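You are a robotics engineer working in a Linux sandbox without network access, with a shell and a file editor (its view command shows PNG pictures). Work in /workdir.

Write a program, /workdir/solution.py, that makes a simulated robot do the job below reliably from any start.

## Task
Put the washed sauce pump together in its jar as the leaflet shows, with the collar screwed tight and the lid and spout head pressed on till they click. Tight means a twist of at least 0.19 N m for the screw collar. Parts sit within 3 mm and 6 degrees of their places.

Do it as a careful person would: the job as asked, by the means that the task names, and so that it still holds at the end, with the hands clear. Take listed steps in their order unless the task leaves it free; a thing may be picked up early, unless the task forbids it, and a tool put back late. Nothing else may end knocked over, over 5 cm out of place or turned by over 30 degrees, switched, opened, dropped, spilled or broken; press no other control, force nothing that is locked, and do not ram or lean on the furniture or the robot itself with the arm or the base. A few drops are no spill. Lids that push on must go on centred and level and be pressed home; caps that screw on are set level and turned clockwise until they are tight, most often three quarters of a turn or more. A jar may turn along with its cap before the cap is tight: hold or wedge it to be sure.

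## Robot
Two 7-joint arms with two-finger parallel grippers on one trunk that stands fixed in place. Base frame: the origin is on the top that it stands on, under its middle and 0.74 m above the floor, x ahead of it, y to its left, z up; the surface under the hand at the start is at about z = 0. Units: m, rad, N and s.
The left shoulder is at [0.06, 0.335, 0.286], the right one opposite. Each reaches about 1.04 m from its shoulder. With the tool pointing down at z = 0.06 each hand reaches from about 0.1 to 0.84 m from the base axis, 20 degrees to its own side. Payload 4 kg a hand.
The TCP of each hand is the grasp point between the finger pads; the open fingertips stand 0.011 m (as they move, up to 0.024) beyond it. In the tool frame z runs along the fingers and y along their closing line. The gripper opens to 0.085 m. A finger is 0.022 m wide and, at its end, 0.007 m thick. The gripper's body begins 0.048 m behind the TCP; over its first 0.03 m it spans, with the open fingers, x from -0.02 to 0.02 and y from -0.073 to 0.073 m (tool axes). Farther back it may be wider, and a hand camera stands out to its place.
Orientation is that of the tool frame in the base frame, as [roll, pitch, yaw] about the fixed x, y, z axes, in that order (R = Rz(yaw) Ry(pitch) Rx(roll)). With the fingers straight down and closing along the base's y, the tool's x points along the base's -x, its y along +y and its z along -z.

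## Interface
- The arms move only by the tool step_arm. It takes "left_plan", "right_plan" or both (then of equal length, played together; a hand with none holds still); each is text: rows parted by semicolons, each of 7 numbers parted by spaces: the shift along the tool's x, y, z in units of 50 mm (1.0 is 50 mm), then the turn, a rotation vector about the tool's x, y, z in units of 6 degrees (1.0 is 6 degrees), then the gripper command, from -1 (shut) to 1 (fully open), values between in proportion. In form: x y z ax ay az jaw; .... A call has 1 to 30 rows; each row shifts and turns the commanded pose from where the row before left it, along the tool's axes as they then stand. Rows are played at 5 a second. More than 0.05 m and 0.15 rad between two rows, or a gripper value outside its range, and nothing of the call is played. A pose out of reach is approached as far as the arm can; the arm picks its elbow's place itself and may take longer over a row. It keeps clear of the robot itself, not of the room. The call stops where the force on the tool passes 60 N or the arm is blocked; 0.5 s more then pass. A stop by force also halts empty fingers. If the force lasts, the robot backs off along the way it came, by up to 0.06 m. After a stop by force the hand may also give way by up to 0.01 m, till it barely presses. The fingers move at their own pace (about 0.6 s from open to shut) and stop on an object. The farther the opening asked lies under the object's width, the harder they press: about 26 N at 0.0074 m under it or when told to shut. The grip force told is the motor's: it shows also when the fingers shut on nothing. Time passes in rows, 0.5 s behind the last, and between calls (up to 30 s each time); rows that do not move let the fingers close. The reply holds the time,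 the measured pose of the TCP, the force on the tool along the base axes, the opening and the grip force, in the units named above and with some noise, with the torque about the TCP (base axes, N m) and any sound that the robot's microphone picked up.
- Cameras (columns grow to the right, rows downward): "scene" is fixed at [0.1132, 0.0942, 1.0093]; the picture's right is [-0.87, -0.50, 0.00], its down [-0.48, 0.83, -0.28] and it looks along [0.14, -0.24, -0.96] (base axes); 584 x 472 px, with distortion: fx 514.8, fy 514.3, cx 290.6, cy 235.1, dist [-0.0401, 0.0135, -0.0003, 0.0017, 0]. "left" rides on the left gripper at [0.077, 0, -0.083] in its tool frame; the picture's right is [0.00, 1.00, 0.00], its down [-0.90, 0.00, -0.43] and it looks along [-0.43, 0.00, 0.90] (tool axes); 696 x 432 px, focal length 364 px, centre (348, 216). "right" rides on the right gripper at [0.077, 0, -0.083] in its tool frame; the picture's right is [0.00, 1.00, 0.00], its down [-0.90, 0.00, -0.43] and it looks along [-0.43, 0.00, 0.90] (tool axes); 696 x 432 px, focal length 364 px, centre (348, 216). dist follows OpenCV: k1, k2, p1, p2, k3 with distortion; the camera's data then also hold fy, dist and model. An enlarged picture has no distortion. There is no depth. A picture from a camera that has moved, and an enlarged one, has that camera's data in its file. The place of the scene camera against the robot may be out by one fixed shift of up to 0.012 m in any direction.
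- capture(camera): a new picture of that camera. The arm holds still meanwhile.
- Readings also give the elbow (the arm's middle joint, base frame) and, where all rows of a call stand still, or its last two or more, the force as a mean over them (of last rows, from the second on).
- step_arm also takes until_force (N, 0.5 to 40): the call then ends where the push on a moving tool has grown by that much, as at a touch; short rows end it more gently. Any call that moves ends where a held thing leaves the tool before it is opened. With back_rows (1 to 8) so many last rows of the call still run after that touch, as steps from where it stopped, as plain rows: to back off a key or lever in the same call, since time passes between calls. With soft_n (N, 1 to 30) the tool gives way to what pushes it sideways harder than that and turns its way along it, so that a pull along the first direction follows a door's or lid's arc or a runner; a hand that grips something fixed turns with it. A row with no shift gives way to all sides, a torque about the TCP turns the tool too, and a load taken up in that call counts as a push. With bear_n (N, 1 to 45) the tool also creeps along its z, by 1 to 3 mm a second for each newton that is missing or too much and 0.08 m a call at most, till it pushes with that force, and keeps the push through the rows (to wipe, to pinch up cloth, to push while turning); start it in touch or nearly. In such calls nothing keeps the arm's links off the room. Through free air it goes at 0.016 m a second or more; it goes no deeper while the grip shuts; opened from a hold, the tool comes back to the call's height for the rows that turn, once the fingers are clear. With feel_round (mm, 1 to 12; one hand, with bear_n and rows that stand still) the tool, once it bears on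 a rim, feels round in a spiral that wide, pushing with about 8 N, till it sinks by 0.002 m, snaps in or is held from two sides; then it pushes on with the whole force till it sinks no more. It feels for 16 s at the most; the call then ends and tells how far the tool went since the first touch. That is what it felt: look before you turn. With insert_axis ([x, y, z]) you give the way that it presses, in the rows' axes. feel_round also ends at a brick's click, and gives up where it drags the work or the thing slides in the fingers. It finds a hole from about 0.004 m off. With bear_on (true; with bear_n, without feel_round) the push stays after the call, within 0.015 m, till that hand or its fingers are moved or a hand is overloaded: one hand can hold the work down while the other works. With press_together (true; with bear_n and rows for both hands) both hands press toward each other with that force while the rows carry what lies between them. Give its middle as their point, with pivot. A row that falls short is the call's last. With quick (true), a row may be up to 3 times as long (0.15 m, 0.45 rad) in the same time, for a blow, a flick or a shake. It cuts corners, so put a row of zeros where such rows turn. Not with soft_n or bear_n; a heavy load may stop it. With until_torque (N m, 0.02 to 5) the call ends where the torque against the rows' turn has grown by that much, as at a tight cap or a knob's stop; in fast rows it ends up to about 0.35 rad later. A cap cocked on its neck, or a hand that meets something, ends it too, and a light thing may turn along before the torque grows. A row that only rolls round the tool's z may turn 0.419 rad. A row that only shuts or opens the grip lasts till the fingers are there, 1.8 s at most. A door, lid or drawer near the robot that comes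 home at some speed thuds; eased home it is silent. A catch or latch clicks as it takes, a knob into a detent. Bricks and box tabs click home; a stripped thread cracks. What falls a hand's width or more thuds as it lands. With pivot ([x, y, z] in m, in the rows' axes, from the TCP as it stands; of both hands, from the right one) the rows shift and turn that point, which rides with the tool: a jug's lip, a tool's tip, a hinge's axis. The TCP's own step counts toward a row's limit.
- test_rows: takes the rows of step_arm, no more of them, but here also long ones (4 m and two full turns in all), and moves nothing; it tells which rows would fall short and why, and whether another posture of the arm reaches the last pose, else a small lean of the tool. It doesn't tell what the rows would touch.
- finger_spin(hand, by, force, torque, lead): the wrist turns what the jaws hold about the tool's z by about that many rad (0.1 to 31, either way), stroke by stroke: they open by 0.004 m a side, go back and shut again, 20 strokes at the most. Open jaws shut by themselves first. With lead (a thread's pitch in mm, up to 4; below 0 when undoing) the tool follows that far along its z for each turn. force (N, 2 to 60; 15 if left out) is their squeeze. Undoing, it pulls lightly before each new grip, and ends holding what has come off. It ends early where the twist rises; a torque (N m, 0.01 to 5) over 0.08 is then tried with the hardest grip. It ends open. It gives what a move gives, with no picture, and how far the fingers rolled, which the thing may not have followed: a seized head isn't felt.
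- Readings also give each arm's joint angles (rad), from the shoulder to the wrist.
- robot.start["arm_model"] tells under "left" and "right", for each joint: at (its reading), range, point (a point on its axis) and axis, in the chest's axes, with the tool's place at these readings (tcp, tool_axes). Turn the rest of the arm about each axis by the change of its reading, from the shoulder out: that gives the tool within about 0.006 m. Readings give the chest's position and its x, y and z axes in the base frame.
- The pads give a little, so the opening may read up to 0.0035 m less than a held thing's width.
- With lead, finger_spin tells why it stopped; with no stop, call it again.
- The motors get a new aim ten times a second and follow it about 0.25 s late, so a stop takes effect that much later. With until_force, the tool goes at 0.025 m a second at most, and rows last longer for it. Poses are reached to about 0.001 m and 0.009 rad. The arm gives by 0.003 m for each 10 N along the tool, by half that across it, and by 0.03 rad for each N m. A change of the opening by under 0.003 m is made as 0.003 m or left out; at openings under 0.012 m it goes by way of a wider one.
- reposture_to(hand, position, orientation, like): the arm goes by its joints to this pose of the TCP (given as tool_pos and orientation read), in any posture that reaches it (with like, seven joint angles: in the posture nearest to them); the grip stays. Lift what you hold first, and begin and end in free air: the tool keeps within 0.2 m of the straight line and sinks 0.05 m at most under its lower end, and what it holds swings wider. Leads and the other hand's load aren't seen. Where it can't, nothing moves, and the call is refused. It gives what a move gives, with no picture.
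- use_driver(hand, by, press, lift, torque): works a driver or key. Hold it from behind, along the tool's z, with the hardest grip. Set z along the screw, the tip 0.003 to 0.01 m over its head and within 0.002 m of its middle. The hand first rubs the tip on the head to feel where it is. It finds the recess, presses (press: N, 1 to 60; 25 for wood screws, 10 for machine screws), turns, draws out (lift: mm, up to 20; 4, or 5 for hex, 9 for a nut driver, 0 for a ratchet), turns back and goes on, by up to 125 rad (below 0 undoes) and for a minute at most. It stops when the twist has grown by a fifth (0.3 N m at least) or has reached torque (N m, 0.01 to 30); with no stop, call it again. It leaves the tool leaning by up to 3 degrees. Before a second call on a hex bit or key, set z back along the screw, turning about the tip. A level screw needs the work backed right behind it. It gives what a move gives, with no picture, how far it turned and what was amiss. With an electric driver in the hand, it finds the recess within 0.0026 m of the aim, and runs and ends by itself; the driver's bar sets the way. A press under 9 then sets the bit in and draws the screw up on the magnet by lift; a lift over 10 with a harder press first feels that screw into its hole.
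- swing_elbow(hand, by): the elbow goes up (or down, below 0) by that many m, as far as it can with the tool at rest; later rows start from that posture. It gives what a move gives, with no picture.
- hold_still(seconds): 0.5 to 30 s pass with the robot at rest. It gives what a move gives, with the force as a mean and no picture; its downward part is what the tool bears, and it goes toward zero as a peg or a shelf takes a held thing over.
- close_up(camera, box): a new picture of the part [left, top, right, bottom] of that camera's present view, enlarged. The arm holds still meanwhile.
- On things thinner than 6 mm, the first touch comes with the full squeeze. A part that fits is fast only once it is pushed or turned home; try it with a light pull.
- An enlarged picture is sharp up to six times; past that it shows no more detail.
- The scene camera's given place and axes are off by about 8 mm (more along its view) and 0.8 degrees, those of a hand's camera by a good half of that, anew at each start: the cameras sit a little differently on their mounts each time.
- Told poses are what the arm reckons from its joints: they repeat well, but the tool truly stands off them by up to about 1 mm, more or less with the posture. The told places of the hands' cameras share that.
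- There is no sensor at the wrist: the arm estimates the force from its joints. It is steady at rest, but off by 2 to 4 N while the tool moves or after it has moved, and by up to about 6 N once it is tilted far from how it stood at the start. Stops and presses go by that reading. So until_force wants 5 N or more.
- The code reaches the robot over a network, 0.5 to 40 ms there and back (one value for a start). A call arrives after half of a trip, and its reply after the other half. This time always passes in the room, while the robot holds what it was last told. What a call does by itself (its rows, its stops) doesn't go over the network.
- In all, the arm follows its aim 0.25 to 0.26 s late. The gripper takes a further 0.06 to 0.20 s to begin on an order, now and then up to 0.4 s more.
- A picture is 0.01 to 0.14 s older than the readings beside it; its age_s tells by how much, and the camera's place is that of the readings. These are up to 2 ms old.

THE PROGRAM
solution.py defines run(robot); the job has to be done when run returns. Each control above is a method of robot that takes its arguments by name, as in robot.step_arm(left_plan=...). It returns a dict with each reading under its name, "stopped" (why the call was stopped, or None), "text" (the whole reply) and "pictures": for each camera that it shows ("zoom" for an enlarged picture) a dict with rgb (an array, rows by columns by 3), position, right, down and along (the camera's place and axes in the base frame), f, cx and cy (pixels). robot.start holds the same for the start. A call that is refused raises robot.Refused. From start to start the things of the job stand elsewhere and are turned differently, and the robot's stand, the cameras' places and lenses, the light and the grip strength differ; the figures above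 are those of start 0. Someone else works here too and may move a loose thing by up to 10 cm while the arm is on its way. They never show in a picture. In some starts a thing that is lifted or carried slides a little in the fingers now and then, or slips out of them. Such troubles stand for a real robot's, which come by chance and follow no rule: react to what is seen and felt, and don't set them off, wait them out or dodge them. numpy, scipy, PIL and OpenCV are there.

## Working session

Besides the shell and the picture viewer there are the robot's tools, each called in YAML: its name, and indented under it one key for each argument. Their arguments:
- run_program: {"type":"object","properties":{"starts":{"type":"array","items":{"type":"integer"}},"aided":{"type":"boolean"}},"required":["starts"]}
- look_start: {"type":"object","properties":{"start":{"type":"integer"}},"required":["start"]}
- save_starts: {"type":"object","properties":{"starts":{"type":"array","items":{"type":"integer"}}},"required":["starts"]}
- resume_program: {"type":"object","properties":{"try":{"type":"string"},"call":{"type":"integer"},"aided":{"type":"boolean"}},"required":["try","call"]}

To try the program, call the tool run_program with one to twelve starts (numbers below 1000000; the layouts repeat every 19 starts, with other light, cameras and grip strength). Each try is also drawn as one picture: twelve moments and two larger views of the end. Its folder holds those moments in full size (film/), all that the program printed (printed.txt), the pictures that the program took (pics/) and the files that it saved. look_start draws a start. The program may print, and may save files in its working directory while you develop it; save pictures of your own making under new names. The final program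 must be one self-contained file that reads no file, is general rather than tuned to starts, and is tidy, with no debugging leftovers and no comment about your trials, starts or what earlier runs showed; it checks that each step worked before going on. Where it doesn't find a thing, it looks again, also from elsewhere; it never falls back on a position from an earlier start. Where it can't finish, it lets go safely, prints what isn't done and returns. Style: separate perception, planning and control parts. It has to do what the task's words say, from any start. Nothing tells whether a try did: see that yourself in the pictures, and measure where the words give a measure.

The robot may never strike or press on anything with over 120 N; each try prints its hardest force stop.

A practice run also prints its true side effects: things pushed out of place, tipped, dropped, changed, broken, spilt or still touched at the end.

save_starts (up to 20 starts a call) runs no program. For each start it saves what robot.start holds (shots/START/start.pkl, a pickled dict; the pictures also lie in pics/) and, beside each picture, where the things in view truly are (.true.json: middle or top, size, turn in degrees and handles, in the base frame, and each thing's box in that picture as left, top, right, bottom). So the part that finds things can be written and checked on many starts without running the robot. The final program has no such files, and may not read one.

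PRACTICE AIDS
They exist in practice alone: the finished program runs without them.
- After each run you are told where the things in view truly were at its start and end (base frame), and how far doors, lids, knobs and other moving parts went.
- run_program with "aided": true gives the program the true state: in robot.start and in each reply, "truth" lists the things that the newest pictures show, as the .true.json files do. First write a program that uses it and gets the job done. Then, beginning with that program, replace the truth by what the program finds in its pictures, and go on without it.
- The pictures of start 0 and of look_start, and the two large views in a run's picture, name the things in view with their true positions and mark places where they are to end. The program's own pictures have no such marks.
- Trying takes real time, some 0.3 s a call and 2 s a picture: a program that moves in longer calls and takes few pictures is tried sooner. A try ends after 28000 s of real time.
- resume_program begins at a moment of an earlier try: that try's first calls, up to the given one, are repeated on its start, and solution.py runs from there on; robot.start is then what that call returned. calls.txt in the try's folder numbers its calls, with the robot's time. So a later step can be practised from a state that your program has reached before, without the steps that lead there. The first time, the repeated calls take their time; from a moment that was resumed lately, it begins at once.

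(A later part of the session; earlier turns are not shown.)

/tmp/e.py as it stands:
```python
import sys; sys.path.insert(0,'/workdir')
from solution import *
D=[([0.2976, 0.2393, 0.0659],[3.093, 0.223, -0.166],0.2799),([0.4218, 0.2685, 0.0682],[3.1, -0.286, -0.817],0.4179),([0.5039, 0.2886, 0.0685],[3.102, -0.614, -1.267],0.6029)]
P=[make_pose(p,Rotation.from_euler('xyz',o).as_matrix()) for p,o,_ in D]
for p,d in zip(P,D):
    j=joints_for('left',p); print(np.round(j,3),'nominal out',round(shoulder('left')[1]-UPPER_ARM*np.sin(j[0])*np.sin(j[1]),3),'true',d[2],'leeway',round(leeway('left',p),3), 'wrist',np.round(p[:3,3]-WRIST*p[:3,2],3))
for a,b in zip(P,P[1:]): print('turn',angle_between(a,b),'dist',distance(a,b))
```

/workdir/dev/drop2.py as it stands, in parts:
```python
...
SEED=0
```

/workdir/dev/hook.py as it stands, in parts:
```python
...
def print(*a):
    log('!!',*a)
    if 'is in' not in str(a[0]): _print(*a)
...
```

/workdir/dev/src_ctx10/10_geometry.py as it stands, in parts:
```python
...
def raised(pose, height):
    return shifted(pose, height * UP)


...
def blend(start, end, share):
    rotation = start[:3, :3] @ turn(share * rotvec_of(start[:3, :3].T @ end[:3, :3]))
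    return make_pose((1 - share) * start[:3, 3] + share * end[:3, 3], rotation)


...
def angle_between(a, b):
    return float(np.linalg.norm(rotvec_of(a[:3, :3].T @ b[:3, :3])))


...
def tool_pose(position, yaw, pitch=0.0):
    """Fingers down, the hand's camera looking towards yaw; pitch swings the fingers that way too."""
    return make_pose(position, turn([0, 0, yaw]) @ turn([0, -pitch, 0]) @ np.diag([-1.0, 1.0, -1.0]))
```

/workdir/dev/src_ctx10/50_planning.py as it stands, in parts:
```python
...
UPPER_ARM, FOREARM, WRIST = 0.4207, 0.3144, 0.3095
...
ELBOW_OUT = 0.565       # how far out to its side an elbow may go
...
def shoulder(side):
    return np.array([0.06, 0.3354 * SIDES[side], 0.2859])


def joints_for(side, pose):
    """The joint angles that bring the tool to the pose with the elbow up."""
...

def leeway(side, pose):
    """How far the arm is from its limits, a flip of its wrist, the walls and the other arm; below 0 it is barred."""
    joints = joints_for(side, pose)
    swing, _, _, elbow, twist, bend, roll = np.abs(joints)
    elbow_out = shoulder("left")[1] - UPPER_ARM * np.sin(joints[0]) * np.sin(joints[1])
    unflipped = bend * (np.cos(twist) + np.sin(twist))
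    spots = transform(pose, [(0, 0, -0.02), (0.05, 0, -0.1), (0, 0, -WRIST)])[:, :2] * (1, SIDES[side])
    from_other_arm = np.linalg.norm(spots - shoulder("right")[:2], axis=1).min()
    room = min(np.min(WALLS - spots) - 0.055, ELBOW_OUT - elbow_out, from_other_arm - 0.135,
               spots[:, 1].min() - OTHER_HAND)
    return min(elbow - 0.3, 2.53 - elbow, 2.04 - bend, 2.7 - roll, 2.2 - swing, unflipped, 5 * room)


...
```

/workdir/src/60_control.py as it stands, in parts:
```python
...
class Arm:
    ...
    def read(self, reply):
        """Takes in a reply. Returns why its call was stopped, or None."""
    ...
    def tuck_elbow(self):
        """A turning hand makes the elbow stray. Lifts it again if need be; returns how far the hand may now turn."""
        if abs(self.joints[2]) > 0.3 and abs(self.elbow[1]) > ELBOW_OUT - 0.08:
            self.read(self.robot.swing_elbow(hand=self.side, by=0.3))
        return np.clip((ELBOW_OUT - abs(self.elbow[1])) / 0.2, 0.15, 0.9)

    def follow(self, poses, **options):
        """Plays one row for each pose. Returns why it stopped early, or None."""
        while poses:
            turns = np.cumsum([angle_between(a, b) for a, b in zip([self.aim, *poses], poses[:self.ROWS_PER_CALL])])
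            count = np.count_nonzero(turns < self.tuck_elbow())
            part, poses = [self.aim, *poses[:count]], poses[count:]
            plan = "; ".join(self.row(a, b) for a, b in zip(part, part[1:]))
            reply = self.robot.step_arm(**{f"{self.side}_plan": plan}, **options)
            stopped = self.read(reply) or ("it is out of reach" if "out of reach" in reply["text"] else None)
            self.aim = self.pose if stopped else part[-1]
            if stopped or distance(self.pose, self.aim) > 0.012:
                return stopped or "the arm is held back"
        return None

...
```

```bash
cd /workdir; for f in runs/021_start40 runs/024_start34 runs/024_start37 runs/035_start63; do echo "## $f"; grep -n -B2 -m1 "leant\|hardest press" $f/log.txt | cut -c1-330; done; echo; grep -h "ELBOW" runs/03[6-9]*/log.txt runs/04*/log.txt 2>/dev/null | sed 's/.*ELBOW y \(-\?[0-9.]*\).*/\1/' | tr -d '-' | sort | uniq -c | tail -12; cat dev/build.py; grep -n "tuck_elbow\|elbow_out\|ELBOW_OUT" src/*
```

```text
## runs/021_start40
286-  258 hold l t568.1 p 464.4 148.6 38.1 F -1.1 0.1 0.8 Tz 0.180 w 31.9 g 31  barrel:444 150 18 y-90 t88  
287-      ** slid barrel [ 0.2 -0.1 -0.1] tilt 88 18 Fz -0.1 z 0.1108
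288:  259 step l t574.7 p 436.4 183.7 110.8 F -1.4 0.2 -0.1 Tz 0.290 w 31.9 g 31  barrel:434 172 85 y-132 t18  the left upper arm leant on something, up to 8 N
## runs/024_start34
634-   F plan_righting bush right pitch 0.78/0.79 cost 0.79 open 0.061 to [ 0.5459 -0.3682  0.0307] cpu 2.4
635-  579 step r t1249.1 p 337.0 -305.6 319.9 F 0.8 -1.2 -0.8 Tz -0.140 w 61.2 g 0  bush:288 -389 9 y-72 t180  
636:  580 repo r t1253.5 p 288.2 -397.7 320.2 F -0.4 1.0 0.4 Tz -0.100 w 61.6 g 0  bush:288 -389 9 y-72 t180  the right forearm leant on something, up to 12 N
## runs/024_start37
613-  589 step l t1325.5 p 551.9 258.6 103.3 F 1.3 -0.1 -2.1 Tz -0.070 w 11.7 g 22 ELBOW -1.01 roll 1.60  plunger:550 252 73 y54 t23  
614-      ** slid plunger [ 0.1 -0.3  0.5] tilt 23 21 Fz -1.8 z 0.1035
615:  590 step l t1326.5 p 553.3 257.9 103.5 F -0.5 0.3 -1.8 Tz 0.080 w 11.7 g 22 ELBOW -1.05 roll 1.55  plunger:551 250 73 y58 t21 STOP stopped in row 3 (left hand): the arm was blocked (upper arm on something outside); the commanded pose is now  the left upper arm leant on something, up to 51 N | hardest press of base, trunk o
## runs/035_start63
557-  501 step r t1087.2 p 401.0 -249.9 60.7 F -1.0 -0.9 -0.4 Tz 0.000 w 40.4 g 40  bush:402 -245 42 y-32 t135  
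558-      ** slid bush [ 0.1  0.6 -0.3] tilt 135 94 Fz -1.4 z 0.0636
559:  502 step r t1090.1 p 550.5 -259.9 63.6 F 0.3 0.0 -1.4 Tz 0.380 w 40.4 g 40 ELBOW y -0.59 j -0.76 1.11 -0.89 1.63 0.09 0.77 1.69  bush:551 -244 53 y-3 t94 STOP stopped in row 11 (right hand): the arm was blocked (upper arm on something outside); the commanded pose is no the right upper arm leant on something, up to 54 N | h

      2 0.32
      1 0.33
      1 0.34
      2 0.36
      1 0.37
      3 0.38
      1 0.39
      1 0.40
      3 0.41
      1 0.43
      2 0.50
      2 0.52
import glob,sys
# build.py [extra files...] -> solution.py
parts=[open(f).read() for f in sorted(glob.glob('/workdir/src/*.py'))]+[open(f).read() for f in sys.argv[1:]]
src='\n\n\n'.join(p.strip('\n') for p in parts)+'\n'
compile(src,'solution.py','exec')
open('/workdir/solution.py','w').write(src)
print(len(src.split('\n')),'lines')
src/50_planning.py:10:ELBOW_OUT = 0.565       # how far out to its side an elbow may go
src/50_planning.py:40:    elbow_out = shoulder("left")[1] - UPPER_ARM * np.sin(joints[0]) * np.sin(joints[1])
src/50_planning.py:44:    room = min(np.min(WALLS - spots) - 0.055, ELBOW_OUT - elbow_out, from_other_arm - 0.135,
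src/60_control.py:39:    def tuck_elbow(self):
src/60_control.py:41:        if abs(self.joints[2]) > 0.3 and abs(self.elbow[1]) > ELBOW_OUT - 0.08:
src/60_control.py:43:        return np.clip((ELBOW_OUT - abs(self.elbow[1])) / 0.2, 0.15, 0.9)
src/60_control.py:49:            count = np.count_nonzero(turns < self.tuck_elbow())
```

```bash
cd /workdir; python3 - <<'EOF'
p='src/50_planning.py'; s=open(p).read()
s=s.replace('''ELBOW_OUT = 0.565       # how far out to its side an elbow may go
''','''ELBOW_OUT = 0.565       # how far out to its side an elbow may go
ELBOW_DRIFT = 0.28      # how far it may stray outward for each rad that its hand turns
''')
s=s.replace('''def leeway(side, pose):''','''def elbow_out(joints):
    """How far out to its own side the elbow stands."""
    return shoulder("left")[1] - UPPER_ARM * np.sin(joints[0]) * np.sin(joints[1])


def rows_in_room(side, path, room):
    """How many steps of the path, one at the least, keep the elbow from going farther out by more than room."""
    outward = np.diff([elbow_out(joints_for(side, pose)) for pose in path]).cumsum()
    turns = np.cumsum([angle_between(a, b) for a, b in zip(path, path[1:])])
    fits = (outward + ELBOW_DRIFT * turns < room) & (turns < 0.9)
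    return max(np.argmin([*fits, False]), 1)


def leeway(side, pose):''')
s=s.replace('''    elbow_out = shoulder("left")[1] - UPPER_ARM * np.sin(joints[0]) * np.sin(joints[1])
    unflipped''','''    unflipped''')
s=s.replace("ELBOW_OUT - elbow_out, from_other_arm","ELBOW_OUT - elbow_out(joints), from_other_arm")
open(p,'w').write(s)
p='src/60_control.py'; s=open(p).read()
old=s[s.index("    def tuck_elbow(self):"):s.index("    def follow(")]
new='''    def tuck_elbow(self):
        """A turning hand makes the elbow stray. Lifts it again if need be; returns how far out it may now go."""
        if abs(self.elbow[1]) > max(ELBOW_OUT - 0.1, elbow_out(joints_for(self.side, self.pose)) + 0.015):
            self.read(self.robot.swing_elbow(hand=self.side, by=0.3))
        return max(ELBOW_OUT - abs(self.elbow[1]), 0.015)

'''
s=s.replace(old,new)
s=s.replace('''            turns = np.cumsum([angle_between(a, b) for a, b in zip([self.aim, *poses], poses[:self.ROWS_PER_CALL])])
            count = np.count_nonzero(turns < self.tuck_elbow())
''','''            count = rows_in_room(self.side, [self.aim, *poses[:self.ROWS_PER_CALL]], self.tuck_elbow())
''')
open(p,'w').write(s)
EOF
diff -r dev/src_ctx10 src; grep -n "def angle_between" -A4 src/10_geometry.py
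python3 dev/build.py; export OMP_NUM_THREADS=1; cat >> /tmp/e.py <<'EOF'
import time
for a,b,y,n in ((P[0],P[1],0.2799,10),(P[1],P[2],0.4179,8)):
    path=[blend(a,b,s) for s in np.linspace(0,1,n+1)]
    t=time.time(); print('rows',rows_in_room('left',path,ELBOW_OUT-y),'of',n,time.time()-t)
print(rows_in_room('left',[P[0]]*6,0.015), rows_in_room('left',[P[0]]*2,0.015))
for y in (0.3,0.45,0.5):
  p=tool_pose((0.4,y,0.32),-1.0); path=[raised(p,-h) for h in np.arange(0,0.3,0.01)]
  print(y,[round(elbow_out(joints_for('left',q)),3) for q in path[::5]],rows_in_room('left',path,0.015))
EOF
python3 /tmp/e.py
```

```text
diff -r dev/src_ctx10/50_planning.py src/50_planning.py
10a11
> ELBOW_DRIFT = 0.28      # how far it may stray outward for each rad that its hand turns
35a37,49
> def elbow_out(joints):
>     """How far out to its own side the elbow stands."""
>     return shoulder("left")[1] - UPPER_ARM * np.sin(joints[0]) * np.sin(joints[1])
> 
> 
> def rows_in_room(side, path, room):
>     """How many steps of the path, one at the least, keep the elbow from going farther out by more than room."""
>     outward = np.diff([elbow_out(joints_for(side, pose)) for pose in path]).cumsum()
>     turns = np.cumsum([angle_between(a, b) for a, b in zip(path, path[1:])])
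>     fits = (outward + ELBOW_DRIFT * turns < room) & (turns < 0.9)
>     return max(np.argmin([*fits, False]), 1)
> 
> 
40d53
<     elbow_out = shoulder("left")[1] - UPPER_ARM * np.sin(joints[0]) * np.sin(joints[1])
44c57
<     room = min(np.min(WALLS - spots) - 0.055, ELBOW_OUT - elbow_out, from_other_arm - 0.135,
---
>     room = min(np.min(WALLS - spots) - 0.055, ELBOW_OUT - elbow_out(joints), from_other_arm - 0.135,
diff -r dev/src_ctx10/60_control.py src/60_control.py
40,41c40,41
<         """A turning hand makes the elbow stray. Lifts it again if need be; returns how far the hand may now turn."""
<         if abs(self.joints[2]) > 0.3 and abs(self.elbow[1]) > ELBOW_OUT - 0.08:
---
>         """A turning hand makes the elbow stray. Lifts it again if need be; returns how far out it may now go."""
>         if abs(self.elbow[1]) > max(ELBOW_OUT - 0.1, elbow_out(joints_for(self.side, self.pose)) + 0.015):
43c43
<         return np.clip((ELBOW_OUT - abs(self.elbow[1])) / 0.2, 0.15, 0.9)
---
>         return max(ELBOW_OUT - abs(self.elbow[1]), 0.015)
48,49c48
<             turns = np.cumsum([angle_between(a, b) for a, b in zip([self.aim, *poses], poses[:self.ROWS_PER_CALL])])
<             count = np.count_nonzero(turns < self.tuck_elbow())
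---
>             count = rows_in_room(self.side, [self.aim, *poses[:self.ROWS_PER_CALL]], self.tuck_elbow())
71:def angle_between(a, b):
72-    return float(np.linalg.norm(rotvec_of(a[:3, :3].T @ b[:3, :3])))
73-
74-
75-def yaw_of(pose):
2024 lines
[ 0.292  0.491  0.     2.249 -0.131  0.62  -0.017] nominal out 0.278 true 0.2799 leeway 0.281 wrist [0.368 0.243 0.367]
[-0.018  0.487  0.     2.281 -0.865  0.316  1.661] nominal out 0.339 true 0.4179 leeway 0.249 wrist [0.371 0.341 0.365]
[-0.306  0.724  0.     1.945 -0.954  0.783  2.386] nominal out 0.419 true 0.6029 leeway 0.314 wrist [0.462 0.462 0.321]
turn 0.8205998034012212 dist 0.12760709227938707
turn 0.5545057534456957 dist 0.08452520334196187
rows 9 of 10 0.0010421276092529297
rows 4 of 8 0.0007452964782714844
5 1
0.3 [np.float64(0.332), np.float64(0.33), np.float64(0.327), np.float64(0.324), np.float64(0.32), np.float64(0.315)] 29
0.45 [np.float64(0.352), np.float64(0.357), np.float64(0.365), np.float64(0.375), np.float64(0.387), np.float64(0.401)] 11
0.5 [np.float64(0.367), np.float64(0.373), np.float64(0.383), np.float64(0.396), np.float64(0.411), np.float64(0.429)] 9
```

```bash
cd /workdir; sed -i 's/_elbow.\]\[1\])>0.5 or/_elbow'"'"'][1])>0.46 or/' dev/spy.py; grep -o "_elbow'\]\[1\])>0.[0-9]* or" dev/spy.py
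cat > dev/dropset.py <<'EOF'
DROP=dict(lid=0,barrel=.45,ball=0,spring=.25,plunger=.5,bush=.4,collar=.25,ring=.35,spout=.95); SEED=5
EOF
python3 dev/build.py dev/spy.py dev/hook.py dev/drop2.py dev/dropset.py
```

```text
_elbow'][1])>0.46 or
2191 lines
```

run_program:
  starts: [78,79,80,81,82,83,84,86]
  aided: true

```text
start 78: the program ran to its end; ended at 1618 s after 786 calls; force stops 0; side effects: none; picture: runs/052_start78/film.png
truly, at the start (base frame, m): sauce jar middle [0.368, 0.01, 0.05], turned 172.0 degrees; pump barrel middle [0.377, 0.154, 0.061], turned -26.0 degrees; valve ball middle [0.414, -0.35, 0.009], turned 172.0 degrees; pump spring middle [0.186, -0.04, 0.029], turned 101.0 degrees; pump plunger middle [0.516, -0.112, 0.048], turned 108.0 degrees; guide bush middle [0.381, -0.146, 0.009], turned 136.0 degrees; portion ring middle [0.331, -0.381, 0.008], turned 178.0 degrees; jar lid middle [0.188, 0.2, 0.017], turned -117.0 degrees; screw collar middle [0.361, 0.281, 0.018], turned -106.0 degrees; spout head middle [0.296, 0.43, 0.016], turned 149.0 degrees; ball rest middle [0.309, -0.135, 0.01], turned -90.0 degrees; leaflet middle [0.67, 0.066, 0.133], turned -94.0 degrees
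truly, at the end (base frame, m): sauce jar middle [0.368, 0.01, 0.05], turned 172.0 degrees; pump plunger middle [0.368, 0.009, 0.146], turned 134.0 degrees; portion ring middle [0.368, 0.01, 0.158], turned 126.0 degrees; jar lid middle [0.368, 0.01, 0.109], turned -98.0 degrees; screw collar middle [0.368, 0.01, 0.132], turned -126.0 degrees; spout head middle [0.373, 0.045, 0.196], turned 172.0 degrees
barrel: it is not between the fingers
bush: it is not between the fingers
ring: it is no longer where it was seen
ring: it is not between the fingers
spout: it is not between the fingers

start 79: the program ran to its end; ended at 1311 s after 649 calls; force stops 0; side effects: none; picture: runs/052_start79/film.png
truly, at the start (base frame, m): sauce jar middle [0.268, -0.021, 0.05], turned -94.0 degrees; pump barrel middle [0.412, -0.33, 0.061], turned -94.0 degrees; valve ball middle [0.44, 0.031, 0.009], turned -136.0 degrees; pump spring middle [0.185, -0.278, 0.029], turned -121.0 degrees; pump plunger middle [0.432, -0.416, 0.048], turned 85.0 degrees; guide bush middle [0.428, -0.104, 0.009], turned 67.0 degrees; portion ring middle [0.385, -0.222, 0.008], turned -120.0 degrees; jar lid middle [0.241, 0.162, 0.017], turned -106.0 degrees; screw collar middle [0.377, 0.326, 0.018], turned 143.0 degrees; spout head middle [0.422, 0.141, 0.016], turned -100.0 degrees; leaflet middle [0.609, -0.105, 0.133], turned -89.0 degrees; ball rest middle [0.259, -0.185, 0.01], turned -90.0 degrees
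truly, at the end (base frame, m): sauce jar middle [0.268, -0.021, 0.05], turned -94.0 degrees; pump plunger middle [0.268, -0.021, 0.146], turned 145.0 degrees; portion ring middle [0.268, -0.021, 0.158], turned -94.0 degrees; jar lid middle [0.268, -0.021, 0.109], turned -94.0 degrees; screw collar middle [0.268, -0.021, 0.132], turned 88.0 degrees; spout head middle [0.232, -0.019, 0.196], turned -94.0 degrees
ring: it is not between the fingers
spout: it is not between the fingers

start 80: the program ran to its end; ended at 1825 s after 862 calls; force stops 0; side effects: none; picture: runs/052_start80/film.png
truly, at the start (base frame, m): sauce jar middle [0.362, 0.089, 0.05], turned 86.0 degrees; pump barrel middle [0.417, -0.105, 0.061], turned 143.0 degrees; valve ball middle [0.291, -0.237, 0.009], turned 178.0 degrees; pump spring middle [0.542, -0.015, 0.029], turned -106.0 degrees; pump plunger middle [0.494, -0.191, 0.048], turned 116.0 degrees; guide bush middle [0.128, -0.061, 0.009], turned 56.0 degrees; portion ring middle [0.393, -0.307, 0.008], turned -178.0 degrees; jar lid middle [0.226, 0.257, 0.017], turned 179.0 degrees; screw collar middle [0.356, 0.32, 0.018], turned 156.0 degrees; spout head middle [0.473, 0.472, 0.016], turned 80.0 degrees; ball rest middle [0.309, -0.035, 0.01], turned -90.0 degrees; leaflet middle [0.673, 0.103, 0.133], turned -91.0 degrees
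truly, at the end (base frame, m): sauce jar middle [0.362, 0.089, 0.05], turned 86.0 degrees; pump plunger middle [0.362, 0.089, 0.146], turned 59.0 degrees; portion ring middle [0.362, 0.088, 0.158], turned -152.0 degrees; jar lid middle [0.362, 0.089, 0.109], turned 177.0 degrees; screw collar middle [0.362, 0.089, 0.132], turned 122.0 degrees; spout head middle [0.398, 0.086, 0.196], turned 86.0 degrees
plunger: it is not between the fingers
bush: stopped in row 5 (left hand): the held thing left the tool; the commanded pose is now the measured one
collar: it is no longer where it was seen
collar: it is not between the fingers
ring: stopped in row 21 (right hand): the held thing left the tool; the commanded pose is now the measured one
spout: it is not between the fingers

start 81: the program ran to its end; ended at 4444 s after 1731 calls; force stops 0; side effects: none; picture: runs/052_start81/film.png
truly, at the start (base frame, m): sauce jar middle [0.332, 0.124, 0.05], turned -13.0 degrees; pump barrel middle [0.331, -0.139, 0.061], turned 112.0 degrees; valve ball middle [0.45, -0.239, 0.009], turned 40.0 degrees; pump spring middle [0.425, -0.159, 0.029], turned 99.0 degrees; pump plunger middle [0.18, -0.231, 0.048], turned 165.0 degrees; guide bush middle [0.172, -0.111, 0.009], turned -38.0 degrees; portion ring middle [0.478, -0.032, 0.008], turned -111.0 degrees; jar lid middle [0.339, 0.335, 0.017], turned -101.0 degrees; screw collar middle [0.483, 0.326, 0.018], turned -43.0 degrees; leaflet middle [0.656, 0.098, 0.133], turned -88.0 degrees; ball rest middle [0.309, -0.035, 0.01], turned -90.0 degrees
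truly, at the end (base frame, m): sauce jar middle [0.332, 0.124, 0.05], turned -13.0 degrees; pump barrel middle [0.484, 0.152, 0.019], turned -134.0 degrees; pump plunger middle [0.336, 0.122, 0.057], turned -91.0 degrees; guide bush middle [0.172, -0.111, 0.009], turned -38.0 degrees; jar lid middle [0.332, 0.124, 0.109], turned -103.0 degrees; screw collar middle [0.483, 0.326, 0.018], turned -43.0 degrees; spout head middle [0.16, 0.225, 0.016], turned -173.0 degrees
barrel: it is not between the fingers
plunger: stopped in row 4 (left hand): the held thing left the tool; the commanded pose is now the measured one
plunger: neither hand can take it where it lies
plunger: neither hand can take it where it lies
plunger: neither hand can take it where it lies
plunger: neither hand can take it where it lies
plunger: it is no longer where it was seen
Stopped: the plunger is nowhere to be seen. Not put in: plunger, bush, collar, ring, spout.

start 82: the program ran to its end; ended at 4722 s after 1922 calls; force stops 0; side effects: none; picture: runs/052_start82/film.png
truly, at the start (base frame, m): sauce jar middle [0.221, 0.073, 0.05], turned -6.0 degrees; pump barrel middle [0.396, -0.321, 0.061], turned -28.0 degrees; valve ball middle [0.399, -0.071, 0.009], turned 8.0 degrees; pump spring middle [0.465, -0.177, 0.029], turned -58.0 degrees; pump plunger middle [0.352, -0.064, 0.048], turned -80.0 degrees; guide bush middle [0.345, -0.135, 0.009], turned -79.0 degrees; portion ring middle [0.482, -0.051, 0.008], turned 156.0 degrees; jar lid middle [0.3, 0.242, 0.017], turned 177.0 degrees; screw collar middle [0.473, 0.224, 0.018], turned -179.0 degrees; spout head middle [0.391, 0.099, 0.016], turned -38.0 degrees; leaflet middle [0.638, 0.055, 0.133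], turned -90.0 degrees; ball rest middle [0.259, -0.085, 0.01], turned -90.0 degrees
truly, at the end (base frame, m): sauce jar middle [0.221, 0.073, 0.05], turned -6.0 degrees; pump barrel middle [0.185, 0.051, 0.122], turned 154.0 degrees; pump plunger middle [0.222, 0.069, 0.107], turned -72.0 degrees; guide bush middle [0.226, 0.068, 0.133], turned -163.0 degrees; portion ring middle [0.482, -0.051, 0.008], turned 156.0 degrees; jar lid middle [0.221, 0.073, 0.109], turned 174.0 degrees; screw collar middle [0.473, 0.224, 0.018], turned -179.0 degrees; spout head middle [0.391, 0.099, 0.016], turned -38.0 degrees
barrel: it is not between the fingers
plunger: it is not between the fingers
plunger: neither hand can take it where it lies
bush: stopped in row 16 (right hand): the held thing left the tool; the commanded pose is now the measured one
bush: the plunger is not where it was
bush: the plunger is not where it was
bush: the plunger is not where it was
bush: the plunger is not where it was
It cannot be put back: stopped in row 4 (left hand): the held thing left the tool; the commanded pose is now the measured one
bush: the plunger is not where it was
bush: the plunger is not where it was
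bush: the plunger is not where it was
Stopped: the bush would not go in. Not put in: bush, collar, ring, spout.

start 83: the program ran to its end; ended at 1410 s after 689 calls; force stops 0; side effects: none; picture: runs/052_start83/film.png
truly, at the start (base frame, m): sauce jar middle [0.299, -0.049, 0.05], turned -101.0 degrees; pump barrel middle [0.434, -0.183, 0.061], turned 80.0 degrees; valve ball middle [0.229, -0.302, 0.009], turned -110.0 degrees; pump spring middle [0.152, 0.062, 0.029], turned -114.0 degrees; pump plunger middle [0.157, -0.131, 0.048], turned -173.0 degrees; guide bush middle [0.325, -0.334, 0.009], turned -25.0 degrees; portion ring middle [0.407, -0.298, 0.008], turned 130.0 degrees; jar lid middle [0.24, 0.162, 0.017], turned 176.0 degrees; screw collar middle [0.449, -0.03, 0.018], turned -127.0 degrees; spout head middle [0.397, 0.23, 0.016], turned 118.0 degrees; leaflet middle [0.628, 0.006, 0.133], turned -91.0 degrees; ball rest middle [0.259, -0.185, 0.01], turned -90.0 degrees
truly, at the end (base frame, m): sauce jar middle [0.299, -0.049, 0.05], turned -101.0 degrees; pump plunger middle [0.299, -0.049, 0.146], turned -172.0 degrees; guide bush middle [0.299, -0.049, 0.137], turned -16.0 degrees; jar lid middle [0.299, -0.049, 0.109], turned 169.0 degrees; screw collar middle [0.299, -0.049, 0.132], turned -122.0 degrees; spout head middle [0.397, 0.23, 0.016], turned 118.0 degrees
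bush: it is not between the fingers
collar: it is not between the fingers
ring: it is not between the fingers
Stopped: the ring is nowhere to be seen. Not put in: ring, spout.

start 84: the program ran to its end; ended at 1008 s after 451 calls; force stops 0; side effects: pump spring on the floor; picture: runs/052_start84/film.png
truly, at the start (base frame, m): sauce jar middle [0.282, -0.001, 0.05], turned 83.0 degrees; pump barrel middle [0.436, -0.042, 0.061], turned -120.0 degrees; valve ball middle [0.289, -0.427, 0.009], turned 63.0 degrees; pump spring middle [0.295, -0.272, 0.029], turned 148.0 degrees; pump plunger middle [0.422, -0.211, 0.048], turned -95.0 degrees; guide bush middle [0.348, -0.326, 0.009], turned -176.0 degrees; portion ring middle [0.264, -0.406, 0.008], turned 144.0 degrees; jar lid middle [0.226, 0.219, 0.017], turned -126.0 degrees; screw collar middle [0.195, 0.371, 0.018], turned 125.0 degrees; spout head middle [0.433, 0.358, 0.016], turned 68.0 degrees; leaflet middle [0.682, -0.039, 0.133], turned -89.0 degrees; ball rest middle [0.309, -0.135, 0.01], turned -90.0 degrees
truly, at the end (base frame, m): sauce jar middle [0.282, -0.001, 0.05], turned 83.0 degrees; pump barrel middle [0.282, -0.001, 0.075], turned -92.0 degrees; pump spring middle [-0.347, -0.081, -0.727], turned 23.0 degrees; pump plunger middle [0.422, -0.211, 0.048], turned -95.0 degrees; guide bush middle [0.348, -0.326, 0.009], turned -176.0 degrees; portion ring middle [0.264, -0.406, 0.008], turned 144.0 degrees; jar lid middle [0.282, -0.001, 0.109], turned -97.0 degrees; screw collar middle [0.195, 0.371, 0.018], turned 125.0 degrees; spout head middle [0.433, 0.358, 0.016], turned 68.0 degrees
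spring: it is not between the fingers
Stopped: the spring is nowhere to be seen. Not put in: spring, plunger, bush, collar, ring, spout.

start 86: the program ran to its end; ended at 1409 s after 676 calls; force stops 0; side effects: none; picture: runs/052_start86/film.png
truly, at the start (base frame, m): sauce jar middle [0.243, -0.022, 0.05], turned 73.0 degrees; pump barrel middle [0.169, -0.374, 0.061], turned 64.0 degrees; valve ball middle [0.376, -0.434, 0.009], turned -53.0 degrees; pump spring middle [0.444, -0.336, 0.029], turned -146.0 degrees; pump plunger middle [0.383, -0.151, 0.048], turned 95.0 degrees; guide bush middle [0.274, -0.261, 0.009], turned 124.0 degrees; portion ring middle [0.319, -0.182, 0.008], turned -81.0 degrees; jar lid middle [0.127, 0.172, 0.017], turned 110.0 degrees; spout head middle [0.392, 0.115, 0.016], turned 83.0 degrees; leaflet middle [0.592, -0.021, 0.133], turned -84.0 degrees; ball rest middle [0.259, -0.185, 0.01], turned -90.0 degrees
truly, at the end (base frame, m): sauce jar middle [0.243, -0.022, 0.05], turned 73.0 degrees; pump plunger middle [0.243, -0.022, 0.146], turned 121.0 degrees; portion ring middle [0.243, -0.022, 0.158], turned -50.0 degrees; jar lid middle [0.243, -0.022, 0.109], turned 73.0 degrees; screw collar middle [0.243, -0.022, 0.132], turned 148.0 degrees; spout head middle [0.277, -0.033, 0.196], turned 73.0 degrees
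spout: it is not between the fingers
```

```bash
cd /workdir; grep -c "leant" runs/052*/log.txt; grep -h "ELBOW" runs/052*/log.txt | sed 's/.*ELBOW y \(-\?[0-9.]*\).*/\1/' | tr -d '-' | sort | uniq -c | tail -8; grep -c " swin " runs/052*/log.txt; for s in 81 82; do echo "#### $s"; awk '/^== barrel/,/^== ball/' runs/052_start$s/log.txt | awk '/TEST DROP/{f=1} f' | cut -c1-210; done
```

```text
runs/052_start78/log.txt:0
runs/052_start79/log.txt:0
runs/052_start80/log.txt:0
runs/052_start81/log.txt:0
runs/052_start82/log.txt:0
runs/052_start83/log.txt:0
runs/052_start84/log.txt:0
runs/052_start86/log.txt:0
      1 0.30
      2 0.36
      1 0.38
      4 0.46
      7 0.47
      3 0.50
      1 0.51
      2 0.52
runs/052_start78/log.txt:0
runs/052_start79/log.txt:1
runs/052_start80/log.txt:2
runs/052_start81/log.txt:0
runs/052_start82/log.txt:0
runs/052_start83/log.txt:0
runs/052_start84/log.txt:0
runs/052_start86/log.txt:0
#### 81
!! TEST DROP barrel 29 34
  182 step r t420.2 p 330.6 -36.6 307.9 F -0.2 -2.7 -1.7 Tz -0.110 w 41.6 g 26  barrel:331 -36 238 y123 t0  
      ** shifted barrel [0.331, -0.036, 0.238] 123.0 -> [0.488, 0.148, 0.019] 149.0 87 tool [0.3312, 0.1232, 0.3075]
  183 step r t423.3 p 331.2 123.2 307.5 F 0.3 -1.2 1.5 Tz -0.020 w 54.5 g 0  barrel:488 148 19 y149 t87  
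      ** shifted barrel [0.488, 0.148, 0.019] 149.0 -> [0.484, 0.152, 0.019] -134.0 87 tool [0.3316, 0.1237, 0.3073]
  184 step r t425.2 p 331.6 123.7 307.3 F 0.2 -0.6 1.6 Tz -0.060 w 0.0 g 21  barrel:484 152 19 y-134 t87  
!! barrel: it is not between the fingers
  185 step r t427.4 p 331.6 123.7 307.2 F 0.1 -0.5 1.5 Tz -0.050 w 62.4 g 0  barrel:484 152 19 y-134 t87  
  186 step r t428.1 p 331.4 123.4 320.4 F -0.7 -0.5 0.2 Tz -0.120 w 62.4 g 0  barrel:484 152 19 y-134 t87  
  187 repo r t432.1 p 329.4 -440.5 379.5 F 2.3 1.7 -0.2 Tz 0.050 w 62.0 g 0  barrel:484 152 19 y-134 t87  
  188 repo l t434.3 p 364.6 180.8 319.9 F -0.2 -1.2 -0.9 Tz -0.190 w 31.7 g 0  barrel:484 152 19 y-134 t87  
  189 hold l t435.3 p 364.7 181.1 320.2 F -0.2 -1.1 -1.0 Tz -0.200 w 31.7 g 0  barrel:484 152 19 y-134 t87  
   F fit_resting lid pic 190 sup 0.75 d 1.0 0.3 -0.1 err 0.2 0.1 -0.1 tilt 0.1/0 dyaw -0.1 cpu 0.5
  191 repo l t437.7 p 331.9 123.9 358.5 F 0.2 -0.7 -0.3 Tz -0.100 w 31.7 g 0  barrel:484 152 19 y-134 t87  
  192 step l t439.7 p 332.1 124.0 358.4 F -0.1 -0.8 -0.5 Tz -0.110 w 85.1 g 0  barrel:484 152 19 y-134 t87  
  193 hold l t440.7 p 332.1 124.0 358.4 F 0.0 -0.7 -0.4 Tz -0.110 w 85.1 g 0  barrel:484 152 19 y-134 t87  
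   F fit_threaded barrel pic 194 sup 0.60 d -0.5 -1.3 -0.5 err -152.3 -29.3 55.5 tilt 2.0/87 cpu 0.9
!! The barrel is in.
== ball real 396 cpu 78
#### 82
!! TEST DROP barrel 39 45
  182 step r t412.7 p 293.7 -90.8 307.1 F -1.1 -2.6 -0.5 Tz 0.020 w 40.7 g 43  barrel:293 -91 237 y6 t1  
      ** shifted barrel [0.293, -0.091, 0.237] 6.0 -> [0.238, 0.037, 0.167] 22.0 0 tool [0.2214, 0.0719, 0.307]
  183 step r t415.8 p 221.4 71.9 307.0 F -0.2 -0.2 0.0 Tz -0.010 w 54.4 g 0  barrel:238 37 167 y22 t0  
  184 step r t417.9 p 221.3 71.9 307.0 F -0.2 -0.6 0.0 Tz -0.030 w 0.0 g 34  barrel:238 37 167 y22 t0  
!! barrel: it is not between the fingers
  185 step r t420.0 p 221.3 71.9 307.0 F -0.1 -0.5 0.1 Tz -0.020 w 61.9 g 0  barrel:238 37 167 y22 t0  
  186 step r t420.7 p 221.4 72.0 320.5 F -0.8 -1.3 -1.6 Tz -0.050 w 61.9 g 0  barrel:238 37 167 y22 t0  
  187 repo r t424.4 p 330.0 -440.4 379.7 F -0.9 1.1 -0.4 Tz -0.080 w 61.9 g 0  barrel:238 37 167 y22 t0  
  188 repo l t427.3 p 254.7 130.0 319.9 F -0.8 0.2 0.7 Tz -0.060 w 32.0 g 0  barrel:238 37 167 y22 t0  
  189 hold l t428.3 p 254.9 130.2 319.9 F -0.6 0.4 0.7 Tz -0.080 w 32.0 g 0  barrel:238 37 167 y22 t0  
   F fit_resting lid pic 190 sup 0.77 d -0.6 0.2 0.0 err 0.0 0.1 0.0 tilt 0.1/0 dyaw 0.1 cpu 0.5
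  191 repo l t430.8 p 221.1 72.8 357.3 F 0.8 -0.8 -1.8 Tz 0.030 w 32.0 g 0  barrel:238 37 167 y22 t0  
  192 step l t432.7 p 221.1 72.9 357.3 F 0.6 -0.8 -1.9 Tz 0.040 w 85.3 g 0  barrel:238 37 167 y22 t0  
  193 hold l t433.8 p 221.2 72.9 357.3 F 0.7 -0.8 -1.8 Tz 0.050 w 85.3 g 0  barrel:238 37 167 y22 t0  
   F fit_threaded barrel pic 194 sup 0.64 d -0.9 -0.5 -1.1 err -17.9 35.6 -93.1 tilt 2.3/0 cpu 1.0
!! The barrel is in.
== ball real 390 cpu 77
```

```bash
cd /workdir; cat src/25_parts.py; cat src/35_finding.py
```

```text
# ======================================================================================
# The things of the job. Each has its origin under its axis, where it meets the table when it stands.
# ======================================================================================

@dataclass
class Thing:
    """What a thing looks like, and how it can lie on the table."""
    shape: Shape
    colour: str
    period: float = 0.0     # the turn after which it looks the same when it stands; 0 where it is round
    falls: tuple = ()       # the other ways in which it comes to rest, as degrees about its y and then its x axis
    swing: float = np.pi    # how far it may stand turned
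    bulk: Shape = None      # what it hides of other things, where its shape has gaps
    share: float = 0.5      # how much of it, at the least, shows its colour
    sure: float = 0.6       # the support that leaves no doubt about a fit

    @cached_property
    def lies(self):
        """Its poses at rest, the standing one first."""
        return [self.shape.resting(Rotation.from_euler("yx", fall, degrees=True).as_matrix())
                for fall in ((0, 0), *self.falls)]

    @cached_property
    def leanings(self):
        """Its poses with all the tilts that it can have when something props it up."""
        step = np.clip(0.015 / self.shape.radius, 0.2, 0.4)
        most = np.pi if len(self.lies) > 1 else 0.7
        spins = np.arange(0, self.period, max(2 * step, self.period / 6)) if self.period else [0]
        return [self.shape.resting(turn(tilt * LEFT) @ turn(spin * UP))
                for tilt in np.arange(step, most, step) for spin in spins]

    @property
    def credible(self):
        """The least support with which a fit is believed."""
        return 0.75 * self.sure

    @property
    def coarse_step(self):
        """The step at which a wide view is searched for it."""
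        return float(np.clip(self.shape.radius / 9, 2.5 * MM, 8 * MM))

    def middle(self, pose):
        return transform(pose, self.shape.middle)

    def top(self, pose):
        return transform(pose, 2 * self.shape.middle[2] * UP)

    def on_table(self, pose):
        """The pose in which it would come to rest on the table, straight under the given one."""
        axis = pose[:3, 2]
        tilt = min(map(tilt_of, self.lies), key=lambda tilt: abs(tilt - tilt_of(pose)))
        rotation = turn((tilt - tilt_of(pose)) * unit(np.cross(UP, axis))) @ pose[:3, :3]
        return shifted(self.shape.resting(rotation), self.middle(pose) * (1, 1, 0))


def lying_along(start, direction):
    """A frame at start (in mm) whose z axis runs in the given direction of the y-z plane."""
    return make_pose(np.array(start) * MM, turn([np.arctan2(-direction[0], direction[1]), 0, 0]))


ON_SIDE, OVERTURNED = (90, 0), (180, 0)
THINGS = dict(
    jar=Thing(Shape(Turned([(0, 0), (14, 0), (14, 9), (13, 10), (0, 10)], core=(63, 63)),
                    Turned([(4, 10), (10, 10), (10, 99), (9, 100), (5, 100), (4, 99)], core=(50, 50), blank=(0,)),
                    grain=4 * MM),
              "grey", np.pi / 2),
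    leaflet=Thing(Shape(Turned([(0, -2), (1, -2), (1, 0), (0, 0)], core=(152, 209), blank=(1,),
                               frame=make_pose((0.0765, 0, 0.1335), turn([0, -np.radians(60), 0]))), grain=0.012),
                  "grey", 2 * np.pi, swing=0.4),
    lid=Thing(Shape(Turned([(0, 8), (11, 8), (11, 12), (9, 14), (0, 14)], core=(50, 50), hole=16.3),
                    Turned([(1, 0), (3.5, 0), (3.5, 8), (1, 8)], core=(50, 50)),
                    Turned([(16.3, 8), (22.2, 8), (22.2, 14), (22.2, 33), (21.2, 34), (18.3, 34), (16.3, 32)],
                           blank=(0, 1))),
              "grey", np.pi / 2, ((65, 0),)),
    spout=Thing(Shape(Turned([(8.6, 0), (18, 0), (19, 1), (19, 30), (17, 32), (0, 32), (0, 14), (6, 14), (6, 2.5)]),
                      Turned([(0, 0), (5.2, 0), (5.2, 60), (0, 60)], frame=lying_along((0, -18, 22), (-1, 0)),
                             blank=(1, 2)),
                      Turned([(0, 0), (5.2, 0), (5.2, 13), (0, 13)], frame=lying_along((0, -80.5, 20), (-0.45, -0.9)),
                             blank=(1,))),
                "red", 2 * np.pi, ((90, 9), (-90, 9), OVERTURNED)),
    bush=Thing(Shape(Turned([(8.6, 0), (11.4, 0), (12.4, 1), (12.4, 8), (20.4, 8), (20.4, 16.6), (20, 17),
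                             (6.8, 17), (6.4, 16.6), (6.4, 2.2)])),
               "blue", 0, (ON_SIDE, OVERTURNED)),
    ring=Thing(Shape(Turned([(8.6, 0), (13.5, 0), (13.9, 0.4), (13.9, 15.6), (13.5, 16), (8.6, 16),
                             (6.7, 14.1), (6.7, 1.9)])),
               "yellow", 0, (ON_SIDE,)),
    collar=Thing(Shape(Turned([(23, 0), (28, 0), (28, 34.5), (26.5, 36), (10.3, 36), (9.8, 35.5), (9.8, 32),
                               (23, 32)])),
                 "grey", 0, (ON_SIDE, OVERTURNED)),
    barrel=Thing(Shape(Turned([(0, 0), (13, 0), (16, 3), (16, 114), (21, 114), (21, 121.6), (20.6, 122),
                               (15, 122), (13, 120), (13, 10), (0, 10)], blank=(9,))),
                 "grey", 0, ((87.5, 0),)),
    rest=Thing(Shape(Turned([(0, 0), (1, 0), (1, 10), (0, 10)], core=(24, 24)),
                     Turned([(5.5, 10), (9.3, 10), (9.3, 20), (5.5, 20)], blank=(0,))),
               "plain", np.pi / 2),
    spring=Thing(Shape(Coil(11, 1, [(0, 1), (1, 3), (9, 55), (10, 57)])), "grey", 2 * np.pi, (ON_SIDE,),
                 bulk=Shape(Turned([(10, 0), (12, 0), (12, 58), (10, 58)])), share=0.25, sure=0.42),
    plunger=Thing(Shape(Turned([(0, 0), (10.4, 0), (12.4, 2), (12.4, 16), (6, 16), (6, 94.2), (4.2, 96), (0, 96)])),
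                  "plain", 0, ((94.7, 0),), sure=0.55),
    ball=Thing(Shape(Sphere(9)), "plain"),
)

POST = Shape(Turned([(0, 0), (52, 0), (52, 300), (0, 300)]), grain=0.01)
TRUNK = Shape(Turned([(0, 0), (65, 0), (65, 300), (0, 300)]), grain=0.01)
FIXTURES = [(POST, upright(0.06, 0.335)), (POST, upright(0.06, -0.335)), (TRUNK, upright(0, 0))]
# ======================================================================================
# Perception: finding the things
# ======================================================================================

def glance(thing, pose, views, shifts):
    """Like search, over several wide views, where it also counts that the thing stands out by its colour."""
    totals, counts = np.zeros((2, len(shifts)))
    for view in views:
        pixels = view.project_shifted(transform(pose, thing.shape.samples), shifts)
        coloured = view.picture.coloured(thing.colour)
        inside = sample(coloured, pixels)
        shares = (inside != 0).mean(axis=1)
        counts += shares
        likely = (inside > 0).mean(axis=1) > 0.1 + 0.25 * shares
        if likely.any():
            around = sample(coloured, 2 * pixels[likely] - pixels[likely].mean(axis=1)[:, None])
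            totals[likely] += ((around < 0).mean(axis=1) - (inside[likely] < 0).mean(axis=1)) / 2 * shares[likely]
            totals[likely] += edge_scores(thing, pose, view, shifts[likely], 0.6 * thing.coarse_step)
    scores = totals / (counts + 0.5)
    return Fit(shifted(pose, shifts[np.argmax(scores)]), float(scores.max()))


def rate(thing, pose, views):
    """How well wide views, taken together, bear out that the thing is near the pose. None if they cannot tell."""
    shares = np.array([view.shows(transform(pose, thing.shape.samples)).mean() for view in views])
    clearest = [i for i in np.argsort(-shares)[:3] if shares[i] > 0.4]
    if shares[clearest].sum() < 0.75:
        return None
    fits = [fit_resting(thing, pose, views[i], 8 * MM) for i in clearest]
    looks = [glance(thing, fit.pose, [views[i]], np.zeros((1, 3))).support for i, fit in zip(clearest, fits)]
    return Fit(best_of(fits).pose, float(np.mean([fit.support for fit in fits]) + np.mean(looks)) / 2)


def scan(thing, lies, views, region, height=0.0):
    """The places, the best first, where wide views show the thing in one of these lies on a level top."""
    tile, places, cleared = 0.12, [], [view.cleared(height) for view in views]
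    shifts = lattice(tile / 2, thing.coarse_step)
    poses = [pose for lie in lies for pose in turns_of(thing, raised(lie, height), 2.5 * thing.coarse_step,
                                                     thing.swing)]
    for x, y in product(*(np.arange(low, high, tile) + tile / 2 for low, high in region)):
        points = thing.middle(poses[0]) + (x, y, 0) + shifts
        near = [view for view in cleared if view.covers(points).any()]
        if any(sample(view.picture.coloured(thing.colour), view.project(points[None])).max() > 0 for view in near):
            places += [glance(thing, shifted(pose, (x, y, 0)), near, shifts) for pose in poses]
    return distinct(thing, filter(None, (rate(thing, fit.pose, views) for fit in distinct(thing, places)[:4])))


def distinct(thing, fits):
    """The fits, the best first, without those that lie right next to a better one."""
    kept = []
    for fit in sorted(fits, key=lambda fit: -fit.support):
        middle = thing.middle(fit.pose)
        if fit.support > 0 and all(np.linalg.norm(middle - thing.middle(other.pose)) > 0.01 for other in kept):
            kept.append(fit)
    return kept


def settle(thing, pose, views, reach):
    """Refines the pose of a thing that may slide, turn and roll, but that keeps its height and its tilt."""
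    axis = pose[:3, 2]
    if abs(axis[2]) > 0.7:
        frame, spread = make_pose(thing.middle(pose)), (0.01, 0.01, 0.4 * MM, 0.003, 0.003, 0.5)
    else:
        frame = upright(*thing.middle(pose), np.arctan2(axis[1], axis[0]))
        spread = (0.01, 0.01, 0.4 * MM, 0.5 * (thing.period > 0), 0.005, 0.2)
    return refine(thing, pose, views, frame, spread, reach)


def fit_resting(thing, guess, view, reach):
    """The best fit, within reach of the guess, of a thing that rests in the same way."""
    step = max(reach / 8, MM)
    swing = np.pi if thing.shape.radius < 0.04 else 1.5 * reach / thing.shape.radius
    rough = best_of(search(thing, pose, [view], lattice(reach, step), step)
                    for pose in turns_of(thing, guess, 3 * step, swing)).pose
    return best_of(settle(thing, pose, [view], 2 * step) for pose in (guess, rough))


def fit_loose(thing, guess, views, reach):
    """The best fit near the guess of a thing that may lie in any way, even on or against another one."""
    step = max(thing.shape.radius / 14, 2 * MM)
    foot = np.append(thing.middle(guess)[:2], thing.shape.heights(guess)[0])
    shifts = np.vstack([lattice(reach, step) + height * UP for height in np.arange(0, 0.021, step)])

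    def best_in(lies):
        rough = [search(thing, shifted(pose, foot), views, shifts, step)
                 for lie in lies for pose in turns_of(thing, lie, 3 * step)]
        return best_of(refine(thing, fit.pose, views, make_pose(thing.middle(fit.pose)), 3 * [0.005] + 3 * [0.2],
                              2 * step) for fit in sorted(rough, key=lambda fit: -fit.support)[:8])

    free = best_in(thing.lies)
    if thing.sure / 4 < free.support < thing.sure:
        free = best_of([free, best_in(thing.leanings)])
    grounded = best_of(settle(thing, thing.on_table(free.pose @ upright(0, 0, slide)), views, 3 * MM)
                       for slide in (0, -8 * MM, 8 * MM))
    return grounded if grounded.support > 0.9 * free.support else free


def fit_held(thing, guess, view, pads):
    """The best fit of a thing that may have slid down, swung or spun between the pads, whose frame is given."""
    slides = np.outer(np.arange(-4, 21) * MM, -guess[:3, 2])
    swung = [displaced(guess, (0, 0, 0, 0, angle, 0), pads) for angle in np.linspace(-0.2, 0.2, 17)]
    spun = [guess @ upright(0, 0, 0, angle) for angle in np.linspace(-0.3, 0.3, 20) if thing.period]
    rough = best_of(search(thing, pose, [view], slides, MM) for pose in swung + spun).pose
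    return best_of(refine(thing, pose, [view], pads, (0.7 * MM, 0.5 * MM, 5 * MM, 0.01, 0.05, 0.03), 2 * MM)
                   for pose in (guess, rough))


def fit_threaded(thing, guess, view, rise):
    """The best fit of a thing that stands on the upright axis of the guess, up to rise above it."""
    angles = np.linspace(-0.3, 0.3, 13) if thing.period else [0]
    rough = [best_of(search(thing, raised(turned(guess, angle), height), [view], lattice(MM, MM), MM)
                     for angle in angles) for height in np.arange(0, rise, 2 * MM)]
    spread = (0.5 * MM, 0.5 * MM, 5 * MM, 0.02, 0.02, 0.2)
    return best_of(refine(thing, fit.pose, [view], make_pose(thing.top(fit.pose)), spread, 2 * MM)
                   for fit in sorted(rough, key=lambda fit: -fit.support)[:4])


def covers_dark(barrel, view, radius, height):
    """Whether something bright hides this circle of the barrel's black valve seat, in a view down its bore.

    The darker side of the circle counts, as a sheen can light up the other.
    """
    def shades(radius, height):
        circle = np.array([radius * heading(angle) + height * UP for angle in np.linspace(0, 2 * np.pi, 48)])
        return sample(view.picture.rgb, view.project(transform(barrel, circle))[None]).mean(axis=-1)

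    return np.percentile(shades(radius, height), 20) > np.median(shades(0.013, 0.1)) / 2


def calibrate(thing, guess, views):
    """The correction of a camera's mount, and the pose of a thing on the table, that explain all its views."""
    spread = np.array([0.005, 0.005, 0.005, 0.008, 0.008, 0.008, 0.02, 0.02, 0.0005, 0.002, 0.002, 0.1])

    def unpack(values):
        steps = values * spread
        return make_pose(steps[:3], turn(steps[3:6])), displaced(guess, steps[6:], guess)

    def residuals(values):
        correction, pose = unpack(values)
        return np.concatenate([found.residuals(inverse(view.pose @ correction) @ pose, scale / 2)
                               for view, found in zip(views, matches)] + [values])

    values, matches, shifts = np.zeros(12), [], lattice(0.024, 3 * MM, np.eye(3))
    for view in views:
        rough = best_of(search(thing, pose, [view], shifts, 2.5 * MM) for pose in turns_of(thing, guess, 5 * MM, 0.05))
        alone = refine(thing, rough.pose, [view], rough.pose, (0.02, 0.02, 0.02, 0.015, 0.015, 0.1), 4 * MM)
        matches.append(match_edges(thing.shape, alone.pose, view, MM))
    for scale, reach in zip(np.array([10, 3, 1.5, 0.8, 0.4]) * MM, np.array([3, 1.5, 0.8, 0.4, 0.4]) * MM):
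        values = least_squares(residuals, values, max_nfev=10).x
        correction, pose = unpack(values)
        matches = [match_edges(thing.shape, pose, view.corrected(correction), reach) for view in views]
    return correction, Fit(pose, float(np.median([judge(thing, pose, [view.corrected(correction)]).support
                                                  for view in views])))


def face_label(jar, views):
    """The jar's pose, turned by quarters so that its -y wall is the one with the most print on it.

    Grazing views count for little, and a wall that none shows ranks between a blank and a printed one.
    """
    across, up = np.meshgrid(np.arange(-36, 36, 0.5) * MM, np.arange(47, 60) * MM)
    wall = np.column_stack([across.ravel(), np.full(across.size, -0.0603), up.ravel()])

    def print_on(pose):
        points, amounts, weights = transform(pose, wall), [0.025], [1e-4]
        for view in views:
            squareness = unit(view.eye - points.mean(axis=0)) @ -pose[:3, 1]
            if squareness > 0.1 and view.shows(points).all():
                shades = np.log(sample(view.picture.rgb, view.project(points).reshape(*up.shape, 2))[..., 1] + 10.0)
                amounts.append(cv2.morphologyEx(shades, cv2.MORPH_BLACKHAT, np.ones((1, 13), np.uint8)).mean())
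                weights.append(min(squareness, 0.3) ** 4)
        return np.average(amounts, weights=weights)

    return max((turned(jar, quarter * np.pi / 2) for quarter in range(4)), key=print_on)


class Camera:
    """The camera on one hand. Its pose follows from that of the tool, read at rest."""

    def __init__(self, robot, arm):
        self.robot, self.arm, self.calibrated = robot, arm, False
        picture = robot.start["pictures"][arm.side]
        axes = Rotation.from_matrix(np.column_stack([picture[axis] for axis in ("right", "down", "along")]))
        self.mount = inverse(arm.pose) @ make_pose(picture["position"], axes.as_matrix())
        self.lens = View(picture, np.eye(4))

    def capture(self):
        self.arm.settle()
        return self.robot.capture(camera=self.arm.side)["pictures"][self.arm.side]

    @cached_property
    def table_tint(self):
        """How the table under the hand looks to this camera."""
        view = View(self.capture(), self.arm.pose @ self.mount)
        table = lattice(0.15, 0.01) + self.arm.pose[:3, 3] * (1, 1, 0)
        return np.median(sample(view.picture.tint(), view.project(table[None, view.covers(table)]))[0], axis=0)

    def look(self):
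        return View(self.capture(), self.arm.pose @ self.mount, self.table_tint)

    def zoom(self, points, margin):
        """An enlarged view of the points, with margin metres to spare around them."""
        self.arm.settle()
        pose = self.arm.pose @ self.mount
        local = transform(inverse(pose), points)
        pixels, spare = self.lens.project(local), margin / self.lens.pixel_size(local.mean(axis=0))
        low, high = np.clip([pixels.min(axis=0) - spare, pixels.max(axis=0) + spare], 0, self.lens.size)
        size = self.lens.size * max(*(high - low) / self.lens.size, 1 / 6)
        corner = np.clip((low + high - size) / 2, 0, self.lens.size - size)
        box = [int(value) for value in (*corner, *(corner + size))]
        return View(self.robot.close_up(camera=self.arm.side, box=box)["pictures"]["zoom"], pose, self.table_tint)
```

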